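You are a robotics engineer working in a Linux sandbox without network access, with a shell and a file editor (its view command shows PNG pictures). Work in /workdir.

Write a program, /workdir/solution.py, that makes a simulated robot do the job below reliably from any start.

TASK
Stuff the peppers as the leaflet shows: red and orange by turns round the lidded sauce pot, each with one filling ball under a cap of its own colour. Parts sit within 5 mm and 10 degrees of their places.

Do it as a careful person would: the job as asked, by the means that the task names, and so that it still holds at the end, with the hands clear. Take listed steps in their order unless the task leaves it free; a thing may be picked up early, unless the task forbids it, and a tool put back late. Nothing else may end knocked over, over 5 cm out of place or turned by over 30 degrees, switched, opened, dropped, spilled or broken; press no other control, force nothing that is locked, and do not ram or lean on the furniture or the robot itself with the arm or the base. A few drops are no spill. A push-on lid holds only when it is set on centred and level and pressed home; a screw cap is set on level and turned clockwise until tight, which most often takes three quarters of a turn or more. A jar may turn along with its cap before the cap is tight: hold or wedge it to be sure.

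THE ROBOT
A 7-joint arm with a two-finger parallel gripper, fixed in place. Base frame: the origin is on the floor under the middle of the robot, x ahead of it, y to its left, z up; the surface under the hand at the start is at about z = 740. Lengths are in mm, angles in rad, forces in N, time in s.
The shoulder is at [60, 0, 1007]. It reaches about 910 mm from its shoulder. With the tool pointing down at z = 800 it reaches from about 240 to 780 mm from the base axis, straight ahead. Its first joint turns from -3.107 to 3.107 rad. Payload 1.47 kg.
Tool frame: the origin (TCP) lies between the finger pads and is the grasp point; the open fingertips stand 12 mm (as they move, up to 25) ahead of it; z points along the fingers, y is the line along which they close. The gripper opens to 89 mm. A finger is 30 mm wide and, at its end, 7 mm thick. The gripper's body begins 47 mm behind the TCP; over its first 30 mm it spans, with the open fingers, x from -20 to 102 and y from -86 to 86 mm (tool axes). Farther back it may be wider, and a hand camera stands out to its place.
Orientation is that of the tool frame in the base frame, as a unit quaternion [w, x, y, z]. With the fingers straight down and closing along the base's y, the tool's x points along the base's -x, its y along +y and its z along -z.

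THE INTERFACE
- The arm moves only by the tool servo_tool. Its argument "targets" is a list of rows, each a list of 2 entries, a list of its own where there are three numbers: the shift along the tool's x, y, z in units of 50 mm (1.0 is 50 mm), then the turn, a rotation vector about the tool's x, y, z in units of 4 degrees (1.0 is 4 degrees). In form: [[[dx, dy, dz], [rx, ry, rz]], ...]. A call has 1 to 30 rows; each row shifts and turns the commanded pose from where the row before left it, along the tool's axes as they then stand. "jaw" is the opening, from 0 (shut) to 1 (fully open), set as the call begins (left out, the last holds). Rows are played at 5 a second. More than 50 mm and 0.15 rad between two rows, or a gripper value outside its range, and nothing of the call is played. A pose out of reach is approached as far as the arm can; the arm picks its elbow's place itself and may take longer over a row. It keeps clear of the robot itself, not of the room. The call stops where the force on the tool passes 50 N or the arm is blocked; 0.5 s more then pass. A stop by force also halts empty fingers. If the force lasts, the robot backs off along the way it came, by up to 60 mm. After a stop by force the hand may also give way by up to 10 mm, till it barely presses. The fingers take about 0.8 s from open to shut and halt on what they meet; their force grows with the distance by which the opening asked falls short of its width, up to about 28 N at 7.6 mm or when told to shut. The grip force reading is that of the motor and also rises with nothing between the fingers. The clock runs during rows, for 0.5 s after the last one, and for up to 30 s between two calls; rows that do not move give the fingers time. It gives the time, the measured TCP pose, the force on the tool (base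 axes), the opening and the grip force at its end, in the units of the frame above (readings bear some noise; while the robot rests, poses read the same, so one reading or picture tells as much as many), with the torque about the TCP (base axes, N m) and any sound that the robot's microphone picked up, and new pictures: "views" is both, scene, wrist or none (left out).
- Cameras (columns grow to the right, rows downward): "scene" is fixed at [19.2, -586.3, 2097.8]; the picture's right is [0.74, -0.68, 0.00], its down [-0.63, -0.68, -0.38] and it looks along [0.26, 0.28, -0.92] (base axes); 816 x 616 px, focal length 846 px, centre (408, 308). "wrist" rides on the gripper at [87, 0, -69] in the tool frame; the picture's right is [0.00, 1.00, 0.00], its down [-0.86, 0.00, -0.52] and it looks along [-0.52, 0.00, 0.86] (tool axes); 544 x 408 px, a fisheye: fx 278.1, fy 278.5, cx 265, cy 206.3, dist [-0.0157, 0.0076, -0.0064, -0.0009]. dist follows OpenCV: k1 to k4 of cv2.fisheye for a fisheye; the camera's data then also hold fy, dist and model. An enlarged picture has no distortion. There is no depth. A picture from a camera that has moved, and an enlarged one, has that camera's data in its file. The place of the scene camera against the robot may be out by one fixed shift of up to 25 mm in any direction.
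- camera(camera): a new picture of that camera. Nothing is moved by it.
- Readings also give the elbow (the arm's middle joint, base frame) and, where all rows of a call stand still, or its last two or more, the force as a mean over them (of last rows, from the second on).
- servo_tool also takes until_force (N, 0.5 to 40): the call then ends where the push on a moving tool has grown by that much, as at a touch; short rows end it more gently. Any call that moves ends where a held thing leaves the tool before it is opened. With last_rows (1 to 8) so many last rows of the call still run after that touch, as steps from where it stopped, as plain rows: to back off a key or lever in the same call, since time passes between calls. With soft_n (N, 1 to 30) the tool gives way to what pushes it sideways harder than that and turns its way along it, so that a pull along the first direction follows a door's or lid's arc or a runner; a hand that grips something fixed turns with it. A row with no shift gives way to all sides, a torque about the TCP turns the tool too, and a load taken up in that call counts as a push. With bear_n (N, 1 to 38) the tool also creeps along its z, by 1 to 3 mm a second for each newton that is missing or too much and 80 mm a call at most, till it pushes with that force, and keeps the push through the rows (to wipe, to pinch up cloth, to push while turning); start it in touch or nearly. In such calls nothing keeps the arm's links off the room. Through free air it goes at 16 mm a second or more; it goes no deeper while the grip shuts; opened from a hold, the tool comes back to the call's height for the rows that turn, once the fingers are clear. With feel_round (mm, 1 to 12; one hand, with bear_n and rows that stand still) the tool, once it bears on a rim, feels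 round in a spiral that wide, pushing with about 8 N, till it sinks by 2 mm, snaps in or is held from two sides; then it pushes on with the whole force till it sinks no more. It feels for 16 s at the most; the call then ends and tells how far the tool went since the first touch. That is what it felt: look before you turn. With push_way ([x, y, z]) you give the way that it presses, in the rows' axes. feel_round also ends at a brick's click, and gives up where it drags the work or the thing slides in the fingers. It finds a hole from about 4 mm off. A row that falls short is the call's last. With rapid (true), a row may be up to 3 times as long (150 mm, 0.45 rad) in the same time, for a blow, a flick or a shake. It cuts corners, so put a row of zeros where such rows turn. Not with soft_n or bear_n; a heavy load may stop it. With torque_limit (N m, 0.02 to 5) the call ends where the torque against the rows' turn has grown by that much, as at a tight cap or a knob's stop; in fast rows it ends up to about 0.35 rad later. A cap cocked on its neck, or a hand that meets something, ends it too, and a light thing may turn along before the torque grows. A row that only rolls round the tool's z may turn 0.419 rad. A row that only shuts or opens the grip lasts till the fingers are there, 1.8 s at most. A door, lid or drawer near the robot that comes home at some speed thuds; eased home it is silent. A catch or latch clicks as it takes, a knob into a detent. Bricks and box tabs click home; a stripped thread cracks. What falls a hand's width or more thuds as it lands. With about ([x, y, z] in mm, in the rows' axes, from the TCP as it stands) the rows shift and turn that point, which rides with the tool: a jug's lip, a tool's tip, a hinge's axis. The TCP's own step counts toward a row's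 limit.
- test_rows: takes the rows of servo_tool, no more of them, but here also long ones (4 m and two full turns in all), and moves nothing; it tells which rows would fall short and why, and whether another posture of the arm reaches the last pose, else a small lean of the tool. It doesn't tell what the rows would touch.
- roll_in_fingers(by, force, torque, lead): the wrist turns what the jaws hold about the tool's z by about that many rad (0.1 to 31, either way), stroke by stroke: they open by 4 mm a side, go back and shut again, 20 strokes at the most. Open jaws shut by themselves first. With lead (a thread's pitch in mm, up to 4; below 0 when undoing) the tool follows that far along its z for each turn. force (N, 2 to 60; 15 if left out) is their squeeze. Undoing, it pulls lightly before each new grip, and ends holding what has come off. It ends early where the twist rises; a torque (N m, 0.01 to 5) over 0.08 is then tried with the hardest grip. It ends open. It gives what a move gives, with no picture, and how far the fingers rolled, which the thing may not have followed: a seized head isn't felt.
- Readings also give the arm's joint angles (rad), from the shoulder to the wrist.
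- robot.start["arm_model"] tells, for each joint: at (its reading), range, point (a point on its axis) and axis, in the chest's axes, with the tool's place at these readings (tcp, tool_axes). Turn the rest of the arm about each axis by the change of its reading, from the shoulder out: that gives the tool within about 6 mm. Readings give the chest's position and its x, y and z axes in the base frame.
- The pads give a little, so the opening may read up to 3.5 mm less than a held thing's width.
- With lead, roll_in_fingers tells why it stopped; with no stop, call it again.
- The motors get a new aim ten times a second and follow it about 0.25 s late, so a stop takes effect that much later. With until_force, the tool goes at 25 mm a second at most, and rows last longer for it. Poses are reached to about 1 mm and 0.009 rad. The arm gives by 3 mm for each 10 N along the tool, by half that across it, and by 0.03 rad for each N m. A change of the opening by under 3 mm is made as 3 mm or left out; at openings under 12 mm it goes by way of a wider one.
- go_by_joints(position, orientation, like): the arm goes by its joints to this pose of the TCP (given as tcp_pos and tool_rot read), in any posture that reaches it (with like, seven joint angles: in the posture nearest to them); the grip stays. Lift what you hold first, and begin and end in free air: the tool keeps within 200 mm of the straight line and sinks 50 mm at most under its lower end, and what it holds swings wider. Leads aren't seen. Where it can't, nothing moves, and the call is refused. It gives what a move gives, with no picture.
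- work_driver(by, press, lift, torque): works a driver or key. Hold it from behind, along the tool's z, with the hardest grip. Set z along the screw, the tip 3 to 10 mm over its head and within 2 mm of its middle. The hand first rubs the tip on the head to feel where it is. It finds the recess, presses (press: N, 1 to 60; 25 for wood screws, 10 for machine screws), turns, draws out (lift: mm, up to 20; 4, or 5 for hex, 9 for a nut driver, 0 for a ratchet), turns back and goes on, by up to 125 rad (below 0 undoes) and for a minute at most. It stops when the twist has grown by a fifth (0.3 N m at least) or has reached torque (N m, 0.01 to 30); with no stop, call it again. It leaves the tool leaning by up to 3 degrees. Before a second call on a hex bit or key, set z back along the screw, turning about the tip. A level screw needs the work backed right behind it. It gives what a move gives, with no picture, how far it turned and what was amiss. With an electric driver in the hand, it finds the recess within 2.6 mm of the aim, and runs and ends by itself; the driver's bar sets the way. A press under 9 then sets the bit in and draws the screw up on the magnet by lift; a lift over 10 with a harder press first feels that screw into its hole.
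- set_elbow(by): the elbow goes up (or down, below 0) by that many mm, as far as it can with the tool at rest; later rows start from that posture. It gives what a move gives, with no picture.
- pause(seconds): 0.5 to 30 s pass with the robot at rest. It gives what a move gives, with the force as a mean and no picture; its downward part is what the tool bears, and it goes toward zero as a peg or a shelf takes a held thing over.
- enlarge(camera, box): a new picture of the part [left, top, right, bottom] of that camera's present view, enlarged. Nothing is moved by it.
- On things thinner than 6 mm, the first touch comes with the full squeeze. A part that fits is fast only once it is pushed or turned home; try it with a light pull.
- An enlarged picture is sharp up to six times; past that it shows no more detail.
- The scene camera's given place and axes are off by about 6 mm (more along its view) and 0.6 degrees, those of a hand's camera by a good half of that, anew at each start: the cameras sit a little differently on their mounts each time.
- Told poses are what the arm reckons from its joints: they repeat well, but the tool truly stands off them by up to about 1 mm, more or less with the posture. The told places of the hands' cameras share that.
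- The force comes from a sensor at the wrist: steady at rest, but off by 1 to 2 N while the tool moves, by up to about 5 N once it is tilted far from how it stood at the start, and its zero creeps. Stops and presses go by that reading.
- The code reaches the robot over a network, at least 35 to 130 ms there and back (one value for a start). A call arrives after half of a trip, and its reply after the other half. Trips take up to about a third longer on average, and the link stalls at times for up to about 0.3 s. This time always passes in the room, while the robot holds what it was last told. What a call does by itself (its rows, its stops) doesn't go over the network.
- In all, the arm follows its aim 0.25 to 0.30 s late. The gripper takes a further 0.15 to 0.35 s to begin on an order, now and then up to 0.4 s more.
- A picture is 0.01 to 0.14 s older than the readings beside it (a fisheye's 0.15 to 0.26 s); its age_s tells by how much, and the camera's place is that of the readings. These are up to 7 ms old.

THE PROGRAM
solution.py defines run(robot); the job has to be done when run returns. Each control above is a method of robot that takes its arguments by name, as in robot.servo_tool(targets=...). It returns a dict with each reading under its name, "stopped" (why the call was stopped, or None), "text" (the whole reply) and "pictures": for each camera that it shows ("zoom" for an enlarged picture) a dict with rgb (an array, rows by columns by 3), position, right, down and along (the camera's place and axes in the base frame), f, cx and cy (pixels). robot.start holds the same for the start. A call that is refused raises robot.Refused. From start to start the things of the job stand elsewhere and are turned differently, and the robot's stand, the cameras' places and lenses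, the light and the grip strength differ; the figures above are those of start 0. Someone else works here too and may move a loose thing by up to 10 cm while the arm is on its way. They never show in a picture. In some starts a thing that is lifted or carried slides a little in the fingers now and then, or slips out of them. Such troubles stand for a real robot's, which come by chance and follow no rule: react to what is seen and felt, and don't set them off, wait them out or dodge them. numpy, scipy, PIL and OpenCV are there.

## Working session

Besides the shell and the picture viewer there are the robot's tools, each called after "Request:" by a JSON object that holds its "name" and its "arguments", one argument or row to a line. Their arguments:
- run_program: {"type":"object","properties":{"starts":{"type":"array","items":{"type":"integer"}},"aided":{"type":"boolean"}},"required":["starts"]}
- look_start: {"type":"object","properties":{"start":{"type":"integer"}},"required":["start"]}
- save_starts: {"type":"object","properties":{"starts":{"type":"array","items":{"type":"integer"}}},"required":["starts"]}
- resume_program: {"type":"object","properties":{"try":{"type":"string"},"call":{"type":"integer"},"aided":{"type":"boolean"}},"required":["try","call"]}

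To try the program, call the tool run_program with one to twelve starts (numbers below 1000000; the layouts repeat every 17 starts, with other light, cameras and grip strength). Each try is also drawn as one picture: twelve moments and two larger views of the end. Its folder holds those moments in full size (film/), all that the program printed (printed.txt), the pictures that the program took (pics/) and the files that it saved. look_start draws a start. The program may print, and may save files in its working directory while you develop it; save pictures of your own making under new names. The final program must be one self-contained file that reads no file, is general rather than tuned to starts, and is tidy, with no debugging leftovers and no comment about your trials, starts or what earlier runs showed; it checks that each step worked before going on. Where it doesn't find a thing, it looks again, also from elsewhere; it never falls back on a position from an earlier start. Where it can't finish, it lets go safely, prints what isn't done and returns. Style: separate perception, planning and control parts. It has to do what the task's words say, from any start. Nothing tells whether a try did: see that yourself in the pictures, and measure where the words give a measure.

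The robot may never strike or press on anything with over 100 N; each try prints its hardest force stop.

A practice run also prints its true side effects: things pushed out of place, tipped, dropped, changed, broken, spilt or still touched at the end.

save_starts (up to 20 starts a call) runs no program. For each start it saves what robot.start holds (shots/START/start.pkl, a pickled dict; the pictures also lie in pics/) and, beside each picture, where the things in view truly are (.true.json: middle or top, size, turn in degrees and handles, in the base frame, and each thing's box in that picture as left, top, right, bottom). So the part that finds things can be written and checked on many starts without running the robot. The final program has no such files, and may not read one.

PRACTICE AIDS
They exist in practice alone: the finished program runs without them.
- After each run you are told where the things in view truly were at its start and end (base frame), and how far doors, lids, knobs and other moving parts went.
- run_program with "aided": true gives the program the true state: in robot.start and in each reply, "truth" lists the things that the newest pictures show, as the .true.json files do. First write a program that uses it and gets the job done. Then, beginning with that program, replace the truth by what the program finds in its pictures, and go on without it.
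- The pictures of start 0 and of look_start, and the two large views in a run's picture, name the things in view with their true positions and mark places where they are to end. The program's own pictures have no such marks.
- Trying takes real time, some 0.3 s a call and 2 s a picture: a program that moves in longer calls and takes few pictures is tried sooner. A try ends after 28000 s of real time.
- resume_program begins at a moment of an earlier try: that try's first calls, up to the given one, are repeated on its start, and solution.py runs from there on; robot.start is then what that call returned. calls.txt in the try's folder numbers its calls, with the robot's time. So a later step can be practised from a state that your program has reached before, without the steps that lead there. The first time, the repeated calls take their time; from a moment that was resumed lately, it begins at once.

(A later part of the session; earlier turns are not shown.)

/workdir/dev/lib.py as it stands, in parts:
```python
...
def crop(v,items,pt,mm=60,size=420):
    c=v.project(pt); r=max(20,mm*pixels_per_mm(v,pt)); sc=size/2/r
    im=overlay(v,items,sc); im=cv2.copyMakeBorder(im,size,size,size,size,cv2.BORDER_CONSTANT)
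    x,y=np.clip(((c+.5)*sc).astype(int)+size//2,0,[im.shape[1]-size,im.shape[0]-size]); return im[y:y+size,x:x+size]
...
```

Request:
{"name": "run_program", "arguments": {
  "starts": [100,101,102,103,104,105,106,107,108,109,110,111],
  "aided": false
}}

```text
start 100: the program ran to its end; ended at 662 s after 227 calls; force stops 0; side effects: none; picture: runs/020_start100/film.png
truly, at the start (base frame, mm): pepper roaster middle [409.0, -67.0, 758.0], turned -90.0 degrees; red hollow pepper middle [279.0, 295.0, 777.0], turned -89.0 degrees; red pepper cap middle [441.0, 217.0, 767.0], turned -89.0 degrees; filling ball middle [298.0, -342.0, 765.0], turned -81.0 degrees; orange hollow pepper middle [281.0, 213.0, 777.0], turned -52.0 degrees; orange pepper cap middle [439.0, 299.0, 767.0], turned -36.0 degrees; filling ball middle [310.0, -419.0, 765.0], turned -20.0 degrees; red hollow pepper middle [283.0, 131.0, 777.0], turned -15.0 degrees; red pepper cap middle [519.0, 300.0, 767.0], turned 17.0 degrees; filling ball middle [321.0, -496.0, 765.0], turned 41.0 degrees; orange hollow pepper middle [361.0, 215.0, 777.0], turned 22.0 degrees; orange pepper cap middle [443.0, 135.0, 767.0], turned 70.0 degrees; filling ball middle [372.0, -330.0, 765.0], turned 102.0 degrees; red hollow pepper middle [359.0, 297.0, 777.0], turned 59.0 degrees; red pepper cap middle [523.0, 136.0, 767.0], turned 123.0 degrees; filling ball middle [384.0, -408.0, 765.0], turned 163.0 degrees
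truly, at the end (base frame, mm): pepper roaster middle [409.0, -67.0, 758.0], turned -90.0 degrees; red hollow pepper middle [338.0, -25.0, 778.0], turned -179.0 degrees; red pepper cap middle [481.0, -25.0, 827.0], turned -90.0 degrees; orange hollow pepper middle [339.0, -108.0, 778.0], turned -90.0 degrees; orange pepper cap middle [338.0, -110.0, 827.0], turned -91.0 degrees; red hollow pepper middle [410.0, -149.0, 778.0], turned -92.0 degrees; red pepper cap middle [337.0, -27.0, 827.0], turned 2.0 degrees; orange hollow pepper middle [409.0, 14.0, 778.0], turned -90.0 degrees; orange pepper cap middle [481.0, -109.0, 827.0], turned 0.0 degrees; red hollow pepper middle [480.0, -24.0, 778.0], turned 92.0 degrees; red pepper cap middle [409.0, -150.0, 827.0], turned 91.0 degrees; orange hollow pepper middle [481.0, -108.0, 778.0], turned 0.0 degrees; orange pepper cap middle [408.0, 16.0, 827.0], turned 179.0 degrees; sauce pot lid middle [410.0, -66.0, 812.0], turned -54.0 degrees; grey pepper tray middle [401.0, 216.0, 746.0], turned -89.0 degrees; pepper leaflet middle [703.0, -48.0, 873.0], turned -86.0 degrees
Done: the pot is lidded and the six peppers are stuffed and capped.

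start 101: the program ran to its end; ended at 625 s after 223 calls; force stops 0; side effects: none; picture: runs/020_start101/film.png
truly, at the start (base frame, mm): pepper roaster middle [488.0, 247.0, 758.0], turned -44.0 degrees; red hollow pepper middle [119.0, 407.0, 777.0], turned -41.0 degrees; red pepper cap middle [287.0, 472.0, 767.0], turned -41.0 degrees; filling ball middle [590.0, -13.0, 765.0], turned -37.0 degrees; orange hollow pepper middle [181.0, 352.0, 777.0], turned -4.0 degrees; orange pepper cap middle [225.0, 527.0, 767.0], turned 12.0 degrees; filling ball middle [653.0, -60.0, 765.0], turned 24.0 degrees; red hollow pepper middle [242.0, 298.0, 777.0], turned 33.0 degrees; red pepper cap middle [278.0, 587.0, 767.0], turned 65.0 degrees; filling ball middle [715.0, -107.0, 765.0], turned 85.0 degrees; orange hollow pepper middle [234.0, 412.0, 777.0], turned 70.0 degrees; orange pepper cap middle [348.0, 418.0, 767.0], turned 118.0 degrees; filling ball middle [636.0, 47.0, 765.0], turned 146.0 degrees; red hollow pepper middle [172.0, 467.0, 777.0], turned 107.0 degrees; red pepper cap middle [401.0, 478.0, 767.0], turned 171.0 degrees; filling ball middle [698.0, 0.0, 765.0], turned -153.0 degrees
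truly, at the end (base frame, mm): pepper roaster middle [488.0, 247.0, 758.0], turned -44.0 degrees; red hollow pepper middle [410.0, 223.0, 778.0], turned -132.0 degrees; red pepper cap middle [507.0, 327.0, 827.0], turned -44.0 degrees; orange hollow pepper middle [468.0, 167.0, 778.0], turned -45.0 degrees; orange pepper cap middle [467.0, 168.0, 827.0], turned -43.0 degrees; red hollow pepper middle [547.0, 190.0, 778.0], turned -44.0 degrees; red pepper cap middle [410.0, 224.0, 827.0], turned 47.0 degrees; orange hollow pepper middle [429.0, 303.0, 778.0], turned 47.0 degrees; orange pepper cap middle [565.0, 271.0, 827.0], turned 46.0 degrees; red hollow pepper middle [508.0, 326.0, 778.0], turned 139.0 degrees; red pepper cap middle [547.0, 189.0, 827.0], turned 137.0 degrees; orange hollow pepper middle [567.0, 270.0, 778.0], turned 47.0 degrees; orange pepper cap middle [428.0, 304.0, 827.0], turned -135.0 degrees; sauce pot middle [489.0, 248.0, 773.0], turned -15.0 degrees; sauce pot lid middle [490.0, 249.0, 812.0], turned -11.0 degrees; pepper leaflet middle [641.0, 478.0, 873.0], turned -46.0 degrees
Done: the pot is lidded and the six peppers are stuffed and capped.

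start 102: the program ran to its end; ended at 654 s after 225 calls; force stops 0; side effects: none; picture: runs/020_start102/film.png
truly, at the start (base frame, mm): pepper roaster middle [440.0, -166.0, 758.0], turned -90.0 degrees; red hollow pepper middle [275.0, 213.0, 777.0], turned -86.0 degrees; red pepper cap middle [440.0, 141.0, 767.0], turned -86.0 degrees; filling ball middle [315.0, -407.0, 765.0], turned -86.0 degrees; orange hollow pepper middle [281.0, 131.0, 777.0], turned -49.0 degrees; orange pepper cap middle [435.0, 223.0, 767.0], turned -33.0 degrees; filling ball middle [321.0, -485.0, 765.0], turned -25.0 degrees; red hollow pepper middle [286.0, 49.0, 777.0], turned -12.0 degrees; red pepper cap middle [515.0, 228.0, 767.0], turned 20.0 degrees; filling ball middle [326.0, -563.0, 765.0], turned 36.0 degrees; orange hollow pepper middle [360.0, 136.0, 777.0], turned 25.0 degrees; orange pepper cap middle [445.0, 59.0, 767.0], turned 73.0 degrees; filling ball middle [390.0, -402.0, 765.0], turned 97.0 degrees; red hollow pepper middle [355.0, 218.0, 777.0], turned 62.0 degrees; red pepper cap middle [525.0, 64.0, 767.0], turned 126.0 degrees; filling ball middle [395.0, -479.0, 765.0], turned 158.0 degrees
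truly, at the end (base frame, mm): pepper roaster middle [440.0, -166.0, 758.0], turned -90.0 degrees; red hollow pepper middle [370.0, -125.0, 778.0], turned -179.0 degrees; red pepper cap middle [513.0, -124.0, 827.0], turned -92.0 degrees; orange hollow pepper middle [367.0, -206.0, 778.0], turned -92.0 degrees; orange pepper cap middle [367.0, -205.0, 827.0], turned -94.0 degrees; red hollow pepper middle [438.0, -247.0, 778.0], turned -91.0 degrees; red pepper cap middle [370.0, -125.0, 827.0], turned 2.0 degrees; orange hollow pepper middle [440.0, -84.0, 778.0], turned 1.0 degrees; orange pepper cap middle [510.0, -205.0, 827.0], turned 0.0 degrees; red hollow pepper middle [512.0, -125.0, 778.0], turned 90.0 degrees; red pepper cap middle [438.0, -248.0, 827.0], turned 90.0 degrees; orange hollow pepper middle [509.0, -207.0, 778.0], turned 0.0 degrees; orange pepper cap middle [440.0, -84.0, 827.0], turned -179.0 degrees; sauce pot lid middle [440.0, -166.0, 812.0], turned -67.0 degrees; pepper leaflet middle [702.0, -154.0, 873.0], turned -89.0 degrees; grey pepper tray middle [400.0, 138.0, 746.0], turned -86.0 degrees
Done: the pot is lidded and the six peppers are stuffed and capped.

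start 103: the program ran to its end; ended at 632 s after 226 calls; force stops 0; side effects: none; picture: runs/020_start103/film.png
truly, at the start (base frame, mm): pepper roaster middle [421.0, 328.0, 758.0], turned -41.0 degrees; red hollow pepper middle [34.0, 495.0, 777.0], turned -41.0 degrees; red pepper cap middle [201.0, 562.0, 767.0], turned -41.0 degrees; filling ball middle [504.0, 77.0, 765.0], turned -39.0 degrees; orange hollow pepper middle [96.0, 441.0, 777.0], turned -4.0 degrees; orange pepper cap middle [139.0, 616.0, 767.0], turned 12.0 degrees; filling ball middle [565.0, 28.0, 765.0], turned 22.0 degrees; red hollow pepper middle [157.0, 387.0, 777.0], turned 33.0 degrees; red pepper cap middle [191.0, 676.0, 767.0], turned 65.0 degrees; filling ball middle [625.0, -22.0, 765.0], turned 83.0 degrees; orange hollow pepper middle [148.0, 502.0, 777.0], turned 70.0 degrees; orange pepper cap middle [263.0, 508.0, 767.0], turned 118.0 degrees; filling ball middle [552.0, 135.0, 765.0], turned 144.0 degrees; red hollow pepper middle [86.0, 556.0, 777.0], turned 107.0 degrees; red pepper cap middle [315.0, 568.0, 767.0], turned 171.0 degrees; filling ball middle [612.0, 86.0, 765.0], turned -155.0 degrees
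truly, at the end (base frame, mm): pepper roaster middle [421.0, 328.0, 758.0], turned -41.0 degrees; red hollow pepper middle [342.0, 301.0, 778.0], turned -132.0 degrees; red pepper cap middle [436.0, 409.0, 827.0], turned -40.0 degrees; orange hollow pepper middle [403.0, 248.0, 778.0], turned -42.0 degrees; orange pepper cap middle [404.0, 247.0, 827.0], turned -42.0 degrees; red hollow pepper middle [482.0, 274.0, 778.0], turned -42.0 degrees; red pepper cap middle [343.0, 302.0, 827.0], turned 49.0 degrees; orange hollow pepper middle [359.0, 382.0, 778.0], turned -42.0 degrees; orange pepper cap middle [495.0, 354.0, 827.0], turned 46.0 degrees; red hollow pepper middle [436.0, 409.0, 778.0], turned 136.0 degrees; red pepper cap middle [481.0, 273.0, 827.0], turned 142.0 degrees; orange hollow pepper middle [496.0, 354.0, 778.0], turned 44.0 degrees; orange pepper cap middle [359.0, 383.0, 827.0], turned -132.0 degrees; sauce pot middle [421.0, 327.0, 773.0], turned -20.0 degrees; sauce pot lid middle [421.0, 327.0, 812.0], turned -5.0 degrees; pepper leaflet middle [602.0, 533.0, 873.0], turned -41.0 degrees
Done: the pot is lidded and the six peppers are stuffed and capped.

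start 104: the program ran to its end; ended at 642 s after 230 calls; force stops 0; side effects: none; picture: runs/020_start104/film.png
truly, at the start (base frame, mm): pepper roaster middle [411.0, 318.0, 758.0], turned -39.0 degrees; red hollow pepper middle [19.0, 486.0, 777.0], turned -38.0 degrees; red pepper cap middle [181.0, 563.0, 767.0], turned -38.0 degrees; filling ball middle [556.0, 87.0, 765.0], turned -48.0 degrees; orange hollow pepper middle [84.0, 436.0, 777.0], turned -1.0 degrees; orange pepper cap middle [116.0, 613.0, 767.0], turned 15.0 degrees; filling ball middle [609.0, 30.0, 765.0], turned 13.0 degrees; red hollow pepper middle [149.0, 386.0, 777.0], turned 36.0 degrees; red pepper cap middle [165.0, 676.0, 767.0], turned 68.0 degrees; filling ball middle [661.0, -28.0, 765.0], turned 74.0 degrees; orange hollow pepper middle [133.0, 500.0, 777.0], turned 73.0 degrees; orange pepper cap middle [246.0, 513.0, 767.0], turned 121.0 degrees; filling ball middle [612.0, 138.0, 765.0], turned 135.0 degrees; red hollow pepper middle [68.0, 550.0, 777.0], turned 110.0 degrees; red pepper cap middle [295.0, 577.0, 767.0], turned 174.0 degrees; filling ball middle [664.0, 80.0, 765.0], turned -164.0 degrees
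truly, at the end (base frame, mm): pepper roaster middle [411.0, 318.0, 758.0], turned -39.0 degrees; red hollow pepper middle [335.0, 289.0, 778.0], turned -127.0 degrees; red pepper cap middle [424.0, 399.0, 827.0], turned -37.0 degrees; orange hollow pepper middle [399.0, 237.0, 778.0], turned -41.0 degrees; orange pepper cap middle [399.0, 237.0, 827.0], turned -41.0 degrees; red hollow pepper middle [476.0, 267.0, 778.0], turned -40.0 degrees; red pepper cap middle [335.0, 288.0, 827.0], turned 52.0 degrees; orange hollow pepper middle [349.0, 370.0, 778.0], turned -40.0 degrees; orange pepper cap middle [487.0, 348.0, 827.0], turned 53.0 degrees; red hollow pepper middle [424.0, 399.0, 778.0], turned 145.0 degrees; red pepper cap middle [476.0, 266.0, 827.0], turned 142.0 degrees; orange hollow pepper middle [487.0, 347.0, 778.0], turned 52.0 degrees; orange pepper cap middle [348.0, 371.0, 827.0], turned -133.0 degrees; sauce pot middle [413.0, 318.0, 773.0], turned -21.0 degrees; sauce pot lid middle [412.0, 317.0, 812.0], turned -11.0 degrees; pepper leaflet middle [593.0, 526.0, 873.0], turned -45.0 degrees
orange cap in place 2: it isn't where it was a moment ago
Done: the pot is lidded and the six peppers are stuffed and capped.

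start 105: the program ran to its end; ended at 646 s after 226 calls; force stops 0; side effects: none; picture: runs/020_start105/film.png
truly, at the start (base frame, mm): pepper roaster middle [450.0, 352.0, 758.0], turned -45.0 degrees; red hollow pepper middle [82.0, 508.0, 777.0], turned -40.0 degrees; red pepper cap middle [248.0, 578.0, 767.0], turned -40.0 degrees; filling ball middle [579.0, 89.0, 765.0], turned -40.0 degrees; orange hollow pepper middle [145.0, 455.0, 777.0], turned -3.0 degrees; orange pepper cap middle [185.0, 631.0, 767.0], turned 13.0 degrees; filling ball middle [638.0, 39.0, 765.0], turned 21.0 degrees; red hollow pepper middle [208.0, 403.0, 777.0], turned 34.0 degrees; red pepper cap middle [236.0, 692.0, 767.0], turned 66.0 degrees; filling ball middle [698.0, -11.0, 765.0], turned 82.0 degrees; orange hollow pepper middle [196.0, 517.0, 777.0], turned 71.0 degrees; orange pepper cap middle [311.0, 525.0, 767.0], turned 119.0 degrees; filling ball middle [627.0, 147.0, 765.0], turned 143.0 degrees; red hollow pepper middle [134.0, 569.0, 777.0], turned 108.0 degrees; red pepper cap middle [362.0, 587.0, 767.0], turned 172.0 degrees; filling ball middle [687.0, 97.0, 765.0], turned -156.0 degrees
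truly, at the end (base frame, mm): pepper roaster middle [450.0, 352.0, 758.0], turned -45.0 degrees; red hollow pepper middle [372.0, 331.0, 778.0], turned -134.0 degrees; red pepper cap middle [472.0, 430.0, 827.0], turned -44.0 degrees; orange hollow pepper middle [429.0, 273.0, 778.0], turned -46.0 degrees; orange pepper cap middle [431.0, 273.0, 827.0], turned -46.0 degrees; red hollow pepper middle [508.0, 294.0, 778.0], turned -45.0 degrees; red pepper cap middle [372.0, 330.0, 827.0], turned 46.0 degrees; orange hollow pepper middle [393.0, 410.0, 778.0], turned 46.0 degrees; orange pepper cap middle [529.0, 374.0, 827.0], turned 45.0 degrees; red hollow pepper middle [471.0, 430.0, 778.0], turned 138.0 degrees; red pepper cap middle [508.0, 294.0, 827.0], turned 135.0 degrees; orange hollow pepper middle [530.0, 374.0, 778.0], turned 46.0 degrees; orange pepper cap middle [392.0, 410.0, 827.0], turned -134.0 degrees; sauce pot middle [451.0, 352.0, 773.0], turned -19.0 degrees; sauce pot lid middle [452.0, 352.0, 812.0], turned -5.0 degrees; pepper leaflet middle [637.0, 569.0, 873.0], turned -41.0 degrees
orange cap in place 2: it isn't where it was a moment ago
Done: the pot is lidded and the six peppers are stuffed and capped.

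start 106: the program ran to its end; ended at 659 s after 232 calls; force stops 0; side effects: none; picture: runs/020_start106/film.png
truly, at the start (base frame, mm): pepper roaster middle [412.0, 306.0, 758.0], turned -42.0 degrees; red hollow pepper middle [45.0, 486.0, 777.0], turned -41.0 degrees; red pepper cap middle [212.0, 552.0, 767.0], turned -41.0 degrees; filling ball middle [549.0, 50.0, 765.0], turned -37.0 degrees; orange hollow pepper middle [106.0, 432.0, 777.0], turned -4.0 degrees; orange pepper cap middle [150.0, 606.0, 767.0], turned 12.0 degrees; filling ball middle [612.0, 3.0, 765.0], turned 24.0 degrees; red hollow pepper middle [168.0, 378.0, 777.0], turned 33.0 degrees; red pepper cap middle [203.0, 666.0, 767.0], turned 65.0 degrees; filling ball middle [674.0, -44.0, 765.0], turned 85.0 degrees; orange hollow pepper middle [159.0, 492.0, 777.0], turned 70.0 degrees; orange pepper cap middle [273.0, 498.0, 767.0], turned 118.0 degrees; filling ball middle [594.0, 110.0, 765.0], turned 146.0 degrees; red hollow pepper middle [97.0, 546.0, 777.0], turned 107.0 degrees; red pepper cap middle [326.0, 558.0, 767.0], turned 171.0 degrees; filling ball middle [657.0, 63.0, 765.0], turned -153.0 degrees
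truly, at the end (base frame, mm): pepper roaster middle [412.0, 306.0, 758.0], turned -42.0 degrees; red hollow pepper middle [334.0, 281.0, 778.0], turned -131.0 degrees; red pepper cap middle [427.0, 385.0, 827.0], turned -37.0 degrees; orange hollow pepper middle [396.0, 226.0, 778.0], turned -133.0 degrees; orange pepper cap middle [398.0, 226.0, 827.0], turned -42.0 degrees; red hollow pepper middle [475.0, 252.0, 778.0], turned -41.0 degrees; red pepper cap middle [334.0, 280.0, 827.0], turned 50.0 degrees; orange hollow pepper middle [353.0, 360.0, 778.0], turned -44.0 degrees; orange pepper cap middle [491.0, 332.0, 827.0], turned 49.0 degrees; red hollow pepper middle [430.0, 384.0, 778.0], turned 141.0 degrees; red pepper cap middle [476.0, 251.0, 827.0], turned 140.0 degrees; orange hollow pepper middle [490.0, 332.0, 778.0], turned 52.0 degrees; orange pepper cap middle [352.0, 360.0, 827.0], turned -131.0 degrees; sauce pot lid middle [410.0, 305.0, 812.0], turned -9.0 degrees; pepper leaflet middle [602.0, 533.0, 873.0], turned -41.0 degrees; grey pepper tray middle [185.0, 522.0, 746.0], turned -41.0 degrees
red pepper in place 5: it doesn't sit true
Done: the pot is lidded and the six peppers are stuffed and capped.

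start 107: the program ran to its end; ended at 677 s after 242 calls; force stops 0; side effects: none; picture: runs/020_start107/film.png
truly, at the start (base frame, mm): pepper roaster middle [490.0, -19.0, 758.0], turned -86.0 degrees; red hollow pepper middle [325.0, 363.0, 777.0], turned -86.0 degrees; red pepper cap middle [490.0, 291.0, 767.0], turned -86.0 degrees; filling ball middle [363.0, -289.0, 765.0], turned -78.0 degrees; orange hollow pepper middle [331.0, 281.0, 777.0], turned -49.0 degrees; orange pepper cap middle [485.0, 373.0, 767.0], turned -33.0 degrees; filling ball middle [379.0, -365.0, 765.0], turned -17.0 degrees; red hollow pepper middle [336.0, 199.0, 777.0], turned -12.0 degrees; red pepper cap middle [565.0, 378.0, 767.0], turned 20.0 degrees; filling ball middle [395.0, -442.0, 765.0], turned 44.0 degrees; orange hollow pepper middle [410.0, 286.0, 777.0], turned 25.0 degrees; orange pepper cap middle [495.0, 209.0, 767.0], turned 73.0 degrees; filling ball middle [437.0, -274.0, 765.0], turned 105.0 degrees; red hollow pepper middle [405.0, 368.0, 777.0], turned 62.0 degrees; red pepper cap middle [575.0, 214.0, 767.0], turned 126.0 degrees; filling ball middle [453.0, -350.0, 765.0], turned 166.0 degrees
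truly, at the end (base frame, mm): pepper roaster middle [490.0, -19.0, 758.0], turned -86.0 degrees; red hollow pepper middle [416.0, 18.0, 778.0], turned -174.0 degrees; red pepper cap middle [559.0, 28.0, 827.0], turned -85.0 degrees; orange hollow pepper middle [422.0, -65.0, 778.0], turned -87.0 degrees; orange pepper cap middle [421.0, -65.0, 827.0], turned -87.0 degrees; red hollow pepper middle [495.0, -101.0, 778.0], turned -88.0 degrees; red pepper cap middle [415.0, 18.0, 827.0], turned 6.0 degrees; orange hollow pepper middle [485.0, 63.0, 778.0], turned 4.0 degrees; orange pepper cap middle [563.0, -54.0, 827.0], turned 6.0 degrees; red hollow pepper middle [559.0, 28.0, 778.0], turned 96.0 degrees; red pepper cap middle [493.0, -102.0, 827.0], turned 95.0 degrees; orange hollow pepper middle [564.0, -54.0, 778.0], turned 5.0 degrees; orange pepper cap middle [485.0, 63.0, 827.0], turned -176.0 degrees; sauce pot middle [491.0, -19.0, 773.0], turned -58.0 degrees; sauce pot lid middle [491.0, -20.0, 812.0], turned -51.0 degrees; pepper leaflet middle [753.0, 2.0, 873.0], turned -86.0 degrees
red cap in place 3: it doesn't sit true
Done: the pot is lidded and the six peppers are stuffed and capped.

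start 108: the program ran to its end; ended at 646 s after 227 calls; force stops 0; side effects: none; picture: runs/020_start108/film.png
truly, at the start (base frame, mm): pepper roaster middle [447.0, -19.0, 758.0], turned -86.0 degrees; red hollow pepper middle [325.0, 363.0, 777.0], turned -86.0 degrees; red pepper cap middle [490.0, 291.0, 767.0], turned -86.0 degrees; filling ball middle [362.0, -270.0, 765.0], turned -85.0 degrees; orange hollow pepper middle [331.0, 281.0, 777.0], turned -49.0 degrees; orange pepper cap middle [485.0, 373.0, 767.0], turned -33.0 degrees; filling ball middle [369.0, -348.0, 765.0], turned -24.0 degrees; red hollow pepper middle [336.0, 199.0, 777.0], turned -12.0 degrees; red pepper cap middle [565.0, 378.0, 767.0], turned 20.0 degrees; filling ball middle [376.0, -425.0, 765.0], turned 37.0 degrees; orange hollow pepper middle [410.0, 286.0, 777.0], turned 25.0 degrees; orange pepper cap middle [495.0, 209.0, 767.0], turned 73.0 degrees; filling ball middle [437.0, -263.0, 765.0], turned 98.0 degrees; red hollow pepper middle [405.0, 368.0, 777.0], turned 62.0 degrees; red pepper cap middle [575.0, 214.0, 767.0], turned 126.0 degrees; filling ball middle [444.0, -341.0, 765.0], turned 159.0 degrees
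truly, at the end (base frame, mm): pepper roaster middle [447.0, -19.0, 758.0], turned -86.0 degrees; red hollow pepper middle [375.0, 18.0, 778.0], turned -175.0 degrees; red pepper cap middle [515.0, 28.0, 827.0], turned -86.0 degrees; orange hollow pepper middle [380.0, -65.0, 778.0], turned -87.0 degrees; orange pepper cap middle [379.0, -65.0, 827.0], turned -85.0 degrees; red hollow pepper middle [454.0, -100.0, 778.0], turned -87.0 degrees; red pepper cap middle [376.0, 18.0, 827.0], turned 6.0 degrees; orange hollow pepper middle [442.0, 62.0, 778.0], turned 3.0 degrees; orange pepper cap middle [520.0, -54.0, 827.0], turned 4.0 degrees; red hollow pepper middle [516.0, 28.0, 778.0], turned 96.0 degrees; red pepper cap middle [455.0, -101.0, 827.0], turned 95.0 degrees; orange hollow pepper middle [520.0, -54.0, 778.0], turned 5.0 degrees; orange pepper cap middle [442.0, 62.0, 827.0], turned -175.0 degrees; sauce pot middle [446.0, -20.0, 773.0], turned -59.0 degrees; sauce pot lid middle [446.0, -20.0, 812.0], turned -53.0 degrees; pepper leaflet middle [749.0, 21.0, 873.0], turned -89.0 degrees
Done: the pot is lidded and the six peppers are stuffed and capped.

start 109: the program ran to its end; ended at 637 s after 228 calls; force stops 0; side effects: none; picture: runs/020_start109/film.png
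truly, at the start (base frame, mm): pepper roaster middle [488.0, 320.0, 758.0], turned -42.0 degrees; red hollow pepper middle [107.0, 472.0, 777.0], turned -36.0 degrees; red pepper cap middle [268.0, 552.0, 767.0], turned -36.0 degrees; filling ball middle [621.0, 80.0, 765.0], turned -48.0 degrees; orange hollow pepper middle [173.0, 423.0, 777.0], turned 1.0 degrees; orange pepper cap middle [202.0, 601.0, 767.0], turned 17.0 degrees; filling ball middle [674.0, 22.0, 765.0], turned 13.0 degrees; red hollow pepper middle [239.0, 375.0, 777.0], turned 38.0 degrees; red pepper cap middle [249.0, 665.0, 767.0], turned 70.0 degrees; filling ball middle [726.0, -36.0, 765.0], turned 74.0 degrees; orange hollow pepper middle [220.0, 488.0, 777.0], turned 75.0 degrees; orange pepper cap middle [334.0, 503.0, 767.0], turned 123.0 degrees; filling ball middle [677.0, 130.0, 765.0], turned 135.0 degrees; red hollow pepper middle [154.0, 536.0, 777.0], turned 112.0 degrees; red pepper cap middle [381.0, 568.0, 767.0], turned 176.0 degrees; filling ball middle [729.0, 72.0, 765.0], turned -164.0 degrees
truly, at the end (base frame, mm): pepper roaster middle [488.0, 320.0, 758.0], turned -42.0 degrees; red hollow pepper middle [410.0, 295.0, 778.0], turned -130.0 degrees; red pepper cap middle [505.0, 400.0, 827.0], turned -44.0 degrees; orange hollow pepper middle [469.0, 240.0, 778.0], turned -43.0 degrees; orange pepper cap middle [468.0, 239.0, 827.0], turned -43.0 degrees; red hollow pepper middle [548.0, 264.0, 778.0], turned -42.0 degrees; red pepper cap middle [410.0, 294.0, 827.0], turned 48.0 degrees; orange hollow pepper middle [426.0, 374.0, 778.0], turned 49.0 degrees; orange pepper cap middle [565.0, 344.0, 827.0], turned 140.0 degrees; red hollow pepper middle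 [505.0, 400.0, 778.0], turned 138.0 degrees; red pepper cap middle [547.0, 265.0, 827.0], turned 139.0 degrees; orange hollow pepper middle [564.0, 344.0, 778.0], turned 48.0 degrees; orange pepper cap middle [427.0, 375.0, 827.0], turned -132.0 degrees; sauce pot middle [486.0, 320.0, 773.0], turned -27.0 degrees; sauce pot lid middle [486.0, 320.0, 812.0], turned -15.0 degrees; pepper leaflet middle [672.0, 533.0, 873.0], turned -41.0 degrees
Done: the pot is lidded and the six peppers are stuffed and capped.

start 110: the program ran to its end; ended at 628 s after 225 calls; force stops 0; side effects: none; picture: runs/020_start110/film.png
truly, at the start (base frame, mm): pepper roaster middle [429.0, 35.0, 758.0], turned -86.0 degrees; red hollow pepper middle [282.0, 410.0, 777.0], turned -89.0 degrees; red pepper cap middle [443.0, 330.0, 767.0], turned -89.0 degrees; filling ball middle [375.0, -210.0, 765.0], turned -100.0 degrees; orange hollow pepper middle [283.0, 328.0, 777.0], turned -52.0 degrees; orange pepper cap middle [442.0, 412.0, 767.0], turned -36.0 degrees; filling ball middle [362.0, -287.0, 765.0], turned -39.0 degrees; red hollow pepper middle [284.0, 246.0, 777.0], turned -15.0 degrees; red pepper cap middle [522.0, 412.0, 767.0], turned 17.0 degrees; filling ball middle [349.0, -364.0, 765.0], turned 22.0 degrees; orange hollow pepper middle [363.0, 329.0, 777.0], turned 22.0 degrees; orange pepper cap middle [444.0, 248.0, 767.0], turned 70.0 degrees; filling ball middle [449.0, -222.0, 765.0], turned 83.0 degrees; red hollow pepper middle [362.0, 411.0, 777.0], turned 59.0 degrees; red pepper cap middle [524.0, 248.0, 767.0], turned 123.0 degrees; filling ball middle [436.0, -299.0, 765.0], turned 144.0 degrees
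truly, at the end (base frame, mm): pepper roaster middle [429.0, 35.0, 758.0], turned -86.0 degrees; red hollow pepper middle [357.0, 71.0, 778.0], turned -175.0 degrees; red pepper cap middle [499.0, 82.0, 827.0], turned -86.0 degrees; orange hollow pepper middle [362.0, -11.0, 778.0], turned -87.0 degrees; orange pepper cap middle [361.0, -11.0, 827.0], turned -87.0 degrees; red hollow pepper middle [434.0, -47.0, 778.0], turned -86.0 degrees; red pepper cap middle [356.0, 72.0, 827.0], turned 3.0 degrees; orange hollow pepper middle [424.0, 117.0, 778.0], turned -87.0 degrees; orange pepper cap middle [502.0, 0.0, 827.0], turned 3.0 degrees; red hollow pepper middle [498.0, 81.0, 778.0], turned 96.0 degrees; red pepper cap middle [433.0, -48.0, 827.0], turned 94.0 degrees; orange hollow pepper middle [502.0, -1.0, 778.0], turned 4.0 degrees; orange pepper cap middle [424.0, 117.0, 827.0], turned -177.0 degrees; sauce pot middle [429.0, 34.0, 773.0], turned -63.0 degrees; sauce pot lid middle [430.0, 35.0, 812.0], turned -58.0 degrees; pepper leaflet middle [701.0, 36.0, 873.0], turned -87.0 degrees
Done: the pot is lidded and the six peppers are stuffed and capped.

start 111: the program ran to its end; ended at 694 s after 244 calls; force stops 0; side effects: none; picture: runs/020_start111/film.png
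truly, at the start (base frame, mm): pepper roaster middle [433.0, 35.0, 758.0], turned -87.0 degrees; red hollow pepper middle [325.0, 413.0, 777.0], turned -86.0 degrees; red pepper cap middle [490.0, 341.0, 767.0], turned -86.0 degrees; filling ball middle [360.0, -255.0, 765.0], turned -82.0 degrees; orange hollow pepper middle [331.0, 331.0, 777.0], turned -49.0 degrees; orange pepper cap middle [485.0, 423.0, 767.0], turned -33.0 degrees; filling ball middle [371.0, -333.0, 765.0], turned -21.0 degrees; red hollow pepper middle [336.0, 249.0, 777.0], turned -12.0 degrees; red pepper cap middle [565.0, 428.0, 767.0], turned 20.0 degrees; filling ball middle [382.0, -410.0, 765.0], turned 40.0 degrees; orange hollow pepper middle [410.0, 336.0, 777.0], turned 25.0 degrees; orange pepper cap middle [495.0, 259.0, 767.0], turned 73.0 degrees; filling ball middle [435.0, -245.0, 765.0], turned 101.0 degrees; red hollow pepper middle [405.0, 418.0, 777.0], turned 62.0 degrees; red pepper cap middle [575.0, 264.0, 767.0], turned 126.0 degrees; filling ball middle [446.0, -322.0, 765.0], turned 162.0 degrees
truly, at the end (base frame, mm): pepper roaster middle [433.0, 35.0, 758.0], turned -87.0 degrees; red hollow pepper middle [361.0, 71.0, 778.0], turned -175.0 degrees; red pepper cap middle [500.0, 79.0, 827.0], turned -86.0 degrees; orange hollow pepper middle [366.0, -10.0, 778.0], turned -88.0 degrees; orange pepper cap middle [364.0, -9.0, 827.0], turned -88.0 degrees; red hollow pepper middle [437.0, -48.0, 778.0], turned -86.0 degrees; red pepper cap middle [363.0, 73.0, 827.0], turned 1.0 degrees; orange hollow pepper middle [429.0, 115.0, 778.0], turned 90.0 degrees; orange pepper cap middle [507.0, -1.0, 827.0], turned 2.0 degrees; red hollow pepper middle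 [500.0, 79.0, 778.0], turned 95.0 degrees; red pepper cap middle [437.0, -47.0, 827.0], turned 97.0 degrees; orange hollow pepper middle [507.0, -2.0, 778.0], turned 0.0 degrees; orange pepper cap middle [428.0, 116.0, 827.0], turned -177.0 degrees; sauce pot lid middle [433.0, 34.0, 812.0], turned -38.0 degrees; grey pepper tray middle [450.0, 338.0, 746.0], turned -86.0 degrees; pepper leaflet middle [749.0, 73.0, 873.0], turned -90.0 degrees
orange pepper in place 4: it isn't where it was a moment ago
red cap in place 1: it doesn't sit true
Done: the pot is lidded and the six peppers are stuffed and capped.
```

```bash
cd /workdir && ls runs/020_start100 runs/020_start100/film; cat dev/ends.py; head -c 1500 runs/020_start100/calls.txt
```

```text
runs/020_start100:
calls.txt
film
film.png
pics
printed.txt
solution.py

runs/020_start100/film:
00_0s.png
01_24s.png
02_56s.png
03_92s.png
04_123s.png
05_153s.png
06_198s.png
07_255s.png
08_319s.png
09_444s.png
10_550s.png
11_662s.png
exec(open('/workdir/dev/lib.py').read())
A={}
for d in sys.argv[1:]:
    V=pickle.load(open(d+'/views.pkl','rb'))
    r=[t for v in V for t in (v['truth'] or []) if t['name']=='pepper roaster'][-1]
    F=Pose.upright([*r['centre'][:2],740],np.radians(r['yaw'])); last={}
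    for v in V:
        for t in v['truth'] or []:
            k='cap' if 'cap' in t['name'] else 'pep' if 'hollow' in t['name'] else None
            if k and 'centre' in t and t.get('tilt',0)<20:
                l=F.local(t['centre'])
                for s in range(6):
                    if apart(l,hole_middle(s))<12 and abs(t['centre'][2]-(827 if k=='cap' else 778))<2.5: last[k,s]=(l-hole_middle(s),np.degrees(wrap(np.radians(t['yaw']-r['yaw']),QUARTER)),t.get('tilt'))
    for (k,s),x in last.items(): A.setdefault(k,[]).append((np.hypot(*x[0][:2]),x[1],x[2] or 0,*x[0][:2],s))
    for s in range(6):
        if ('cap',s) in last and ('pep',s) in last:
            e=last['cap',s][0]-last['pep',s][0]; A.setdefault('rel',[]).append((np.hypot(*e[:2]),last['cap',s][1]-last['pep',s][1],0,*e[:2],s))
for k,a in A.items():
    a=np.array(a); print(k,len(a),'off mean/95/max',a[:,0].mean().round(1),np.percentile(a[:,0],95).round(1),a[:,0].max().round(1),'yaw sd/max',a[:,1].std().round(1),abs(a[:,1]).max().round(),'tilt',a[:,2].max(),'mean xy',a[:,3:5].mean(0),'sd',a[:,3:5].std(0))
    print('   by slot',[a[a[:,5]==s,3:5].mean(0).round(1).tolist() for s in range(6)])
1 1.8 s servo_tool
2 5.3 s go_by_joints
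3 5.5 s camera
4 11.5 s servo_tool
5 14.4 s servo_tool
6 18.0 s servo_tool
7 21.3 s servo_tool
8 24.2 s servo_tool
9 28.3 s servo_tool
10 35.5 s servo_tool
11 42.4 s servo_tool
12 50.9 s servo_tool
13 56.1 s servo_tool
14 61.4 s servo_tool
15 66.8 s servo_tool
16 69.9 s servo_tool
17 72.9 s servo_tool
18 75.0 s servo_tool
19 80.1 s servo_tool
20 82.8 s servo_tool
21 86.6 s servo_tool
22 88.5 s servo_tool
23 89.6 s servo_tool
24 92.3 s servo_tool
25 95.8 s servo_tool
26 98.9 s servo_tool
27 101.9 s servo_tool
28 104.0 s servo_tool
29 109.9 s servo_tool
30 112.4 s servo_tool
31 114.8 s servo_tool
32 116.7 s servo_tool
33 117.8 s servo_tool
34 119.9 s servo_tool
35 122.9 s servo_tool
36 126.1 s servo_tool
37 129.5 s servo_tool
38 131.8 s servo_tool
39 136.9 s servo_tool
40 139.8 s servo_tool
41 141.2 s servo_tool
42 144.7 s servo_tool
43 146.5 s servo_tool
44 147.6 s servo_tool
45 151.3 s servo_tool
46 153.4 s go_by_joints
47 155.9 s servo_tool
48 159.8 s servo_tool
49 163.4 s servo_tool
50 166.9 s servo_tool
51 169.5 s servo_tool
52 175.1 s servo_tool
53 177.9 s servo_tool
54 181.8 s servo_tool
55 183.7 s servo_tool
56 184.8 s servo_tool
57 187.5 s servo_tool
58 190.8 s servo_tool
59 194.4 s servo_tool
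60 197.8 s servo_tool
61 199.9 s servo_tool
62 205.7 s servo_tool
63 208.7 s servo_tool
64 212.8 s servo_tool
65 214.7 s servo_tool
66 215.8 s servo_tool
67 218.4 s servo_tool
68 221.6 s servo_tool
69 225.3 s servo_tool
70 228.7 s servo_too
```

View /workdir/runs/020_start111/film.png

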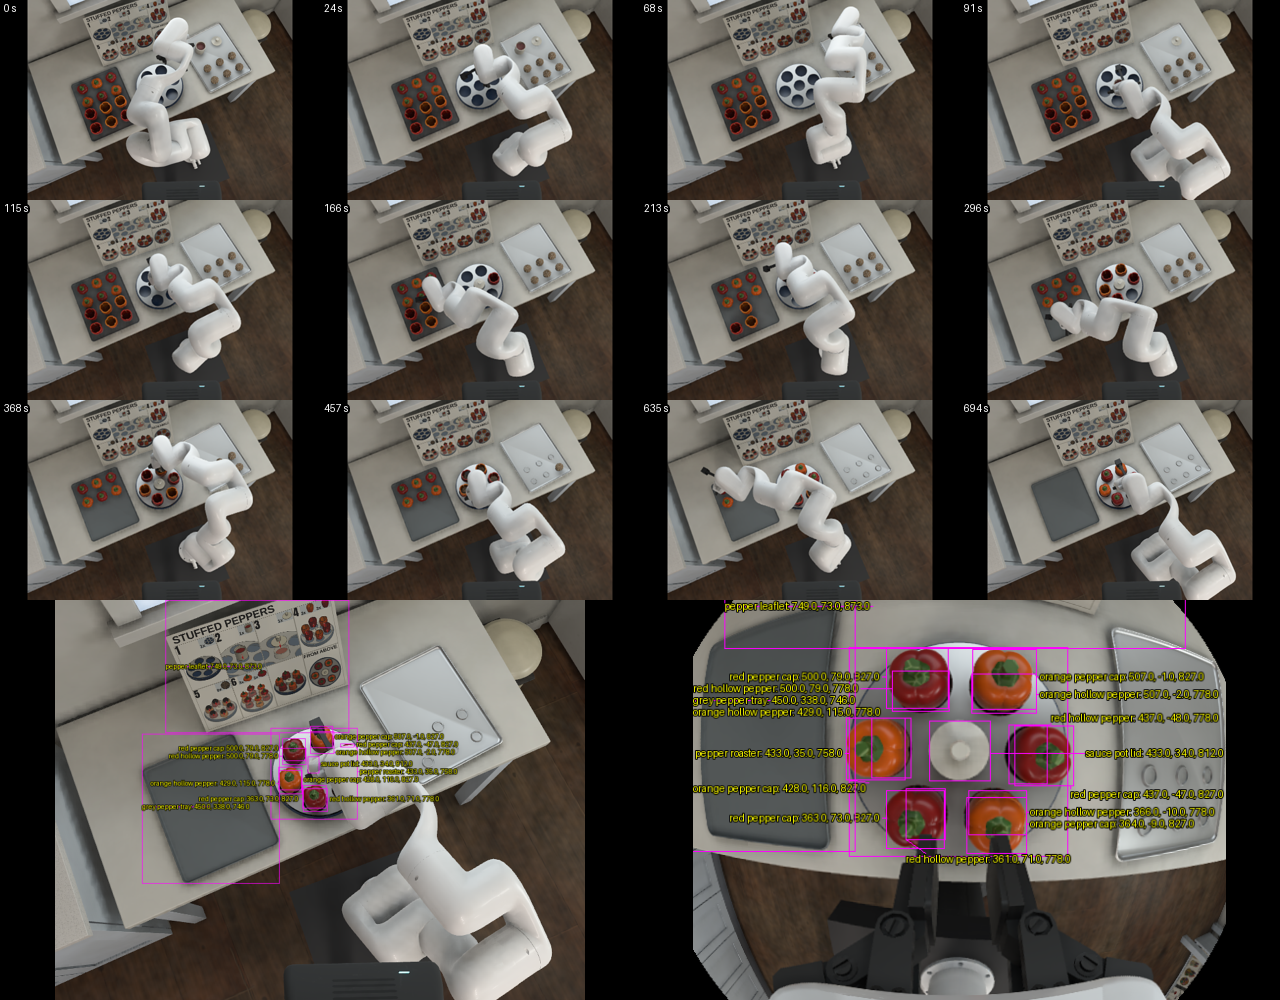

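```bash
cd /workdir && cat runs/020_start100/printed.txt; cat > dev/m020.py <<'E'
import numpy as np
# roaster (x,y,yaw); peppers R,O,R,O,R,O ; caps (colour,x,y,yaw) ; lid
D={
100:((409,-67,-90),"R338,-25,-179 O339,-108,-90 R410,-149,-92 O409,14,-90 R480,-24,92 O481,-108,0","R481,-25,-90 O338,-110,-91 R337,-27,2 O481,-109,0 R409,-150,91 O408,16,179",(410,-66)),
101:((488,247,-44),"R410,223,-132 O468,167,-45 R547,190,-44 O429,303,47 R508,326,139 O567,270,47","R507,327,-44 O467,168,-43 R410,224,47 O565,271,46 R547,189,137 O428,304,-135",(490,249)),
102:((440,-166,-90),"R370,-125,-179 O367,-206,-92 R438,-247,-91 O440,-84,1 R512,-125,90 O509,-207,0","R513,-124,-92 O367,-205,-94 R370,-125,2 O510,-205,0 R438,-248,90 O440,-84,-179",(440,-166)),
103:((421,328,-41),"R342,301,-132 O403,248,-42 R482,274,-42 O359,382,-42 R436,409,136 O496,354,44","R436,409,-40 O404,247,-42 R343,302,49 O495,354,46 R481,273,142 O359,383,-132",(421,327)),
104:((411,318,-39),"R335,289,-127 O399,237,-41 R476,267,-40 O349,370,-40 R424,399,145 O487,347,52","R424,399,-37 O399,237,-41 R335,288,52 O487,348,53 R476,266,142 O348,371,-133",(412,317)),
105:((450,352,-45),"R372,331,-134 O429,273,-46 R508,294,-45 O393,410,46 R471,430,138 O530,374,46","R472,430,-44 O431,273,-46 R372,330,46 O529,374,45 R508,294,135 O392,410,-134",(452,352)),
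106:((412,306,-42),"R334,281,-131 O396,226,-133 R475,252,-41 O353,360,-44 R430,384,141 O490,332,52","R427,385,-37 O398,226,-42 R334,280,50 O491,332,49 R476,251,140 O352,360,-131",(410,305)),
107:((490,-19,-86),"R416,18,-174 O422,-65,-87 R495,-101,-88 O485,63,4 R559,28,96 O564,-54,5","R559,28,-85 O421,-65,-87 R415,18,6 O563,-54,6 R493,-102,95 O485,63,-176",(491,-20)),
108:((447,-19,-86),"R375,18,-175 O380,-65,-87 R454,-100,-87 O442,62,3 R516,28,96 O520,-54,5","R515,28,-86 O379,-65,-85 R376,18,6 O520,-54,4 R455,-101,95 O442,62,-175",(446,-20)),
109:((488,320,-42),"R410,295,-130 O469,240,-43 R548,264,-42 O426,374,49 R505,400,138 O564,344,48","R505,400,-44 O468,239,-43 R410,294,48 O565,344,140 R547,265,139 O427,375,-132",(486,320)),
110:((429,35,-86),"R357,71,-175 O362,-11,-87 R434,-47,-86 O424,117,-87 R498,81,96 O502,-1,4","R499,82,-86 O361,-11,-87 R356,72,3 O502,0,3 R433,-48,94 O424,117,-177",(430,35)),
111:((433,35,-87),"R361,71,-175 O366,-10,-88 R437,-48,-86 O429,115,90 R500,79,95 O507,-2,0","R500,79,-86 O364,-9,-88 R363,73,1 O507,-1,2 R437,-47,97 O428,116,-177",(433,34)),
}
for s,(r,pe,ca,lid) in D.items():
    H=np.array([[r[0]+81.3*np.cos(np.radians(r[2]+60*k)),r[1]+81.3*np.sin(np.radians(r[2]+60*k))] for k in range(6)])
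    out=[]
    for txt in (pe,ca):
        off=[];yw=[];slots=set();col=True
        for t in txt.split():
            x,y,a=map(float,t[1:].split(','));d=np.hypot(*(H-[x,y]).T);k=d.argmin()
            off.append(d[k]);yw.append(abs((a-r[2]+45)%90-45));slots.add(k);col&=(t[0]=='RO'[k%2])
        out.append(f"{max(off):.1f}mm {max(yw):.0f}deg slots={len(slots)} colours={col}")
    print(s,'pep',out[0],'| cap',out[1],'| lid %.1f'%np.hypot(lid[0]-r[0],lid[1]-r[1]))
E
python dev/m020.py
python - <<'E'
from PIL import Image
import glob
ims=[]
for s in range(100,112):
    im=Image.open(f'/workdir/runs/020_start{s}/film.png'); ims.append(im.crop((800,600,1120,900)))
W=Image.new('RGB',(320*4,300*3))
for i,im in enumerate(ims): W.paste(im,(i%4*320,i//4*300))
W.save('/tmp/ends020.png')
E
ls runs/020_start100/pics | tail -5; ls runs/020_start100/pics | wc -l
```

```text
Done: the pot is lidded and the six peppers are stuffed and capped.
100 pep 2.4mm 2deg slots=6 colours=True | cap 2.4mm 2deg slots=6 colours=True | lid 1.4
101 pep 1.6mm 3deg slots=6 colours=True | cap 2.0mm 1deg slots=6 colours=True | lid 2.8
102 pep 2.7mm 2deg slots=6 colours=True | cap 3.1mm 4deg slots=6 colours=True | lid 0.0
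103 pep 2.5mm 5deg slots=6 colours=True | cap 2.9mm 3deg slots=6 colours=True | lid 1.0
104 pep 1.8mm 4deg slots=6 colours=True | cap 2.0mm 4deg slots=6 colours=True | lid 1.4
105 pep 1.8mm 3deg slots=6 colours=True | cap 2.1mm 1deg slots=6 colours=True | lid 2.0
106 pep 2.6mm 4deg slots=6 colours=True | cap 3.6mm 5deg slots=6 colours=True | lid 2.2
107 pep 2.2mm 2deg slots=6 colours=True | cap 3.3mm 2deg slots=6 colours=True | lid 1.4
108 pep 2.2mm 2deg slots=6 colours=True | cap 2.5mm 2deg slots=6 colours=True | lid 1.4
109 pep 2.2mm 2deg slots=6 colours=True | cap 3.4mm 2deg slots=6 colours=True | lid 2.0
110 pep 1.7mm 2deg slots=6 colours=True | cap 3.0mm 1deg slots=6 colours=True | lid 1.0
111 pep 1.8mm 3deg slots=6 colours=True | cap 2.7mm 4deg slots=6 colours=True | lid 1.0
268_wrist.png
273_wrist.json
273_wrist.png
274_wrist.json
274_wrist.png
270
```

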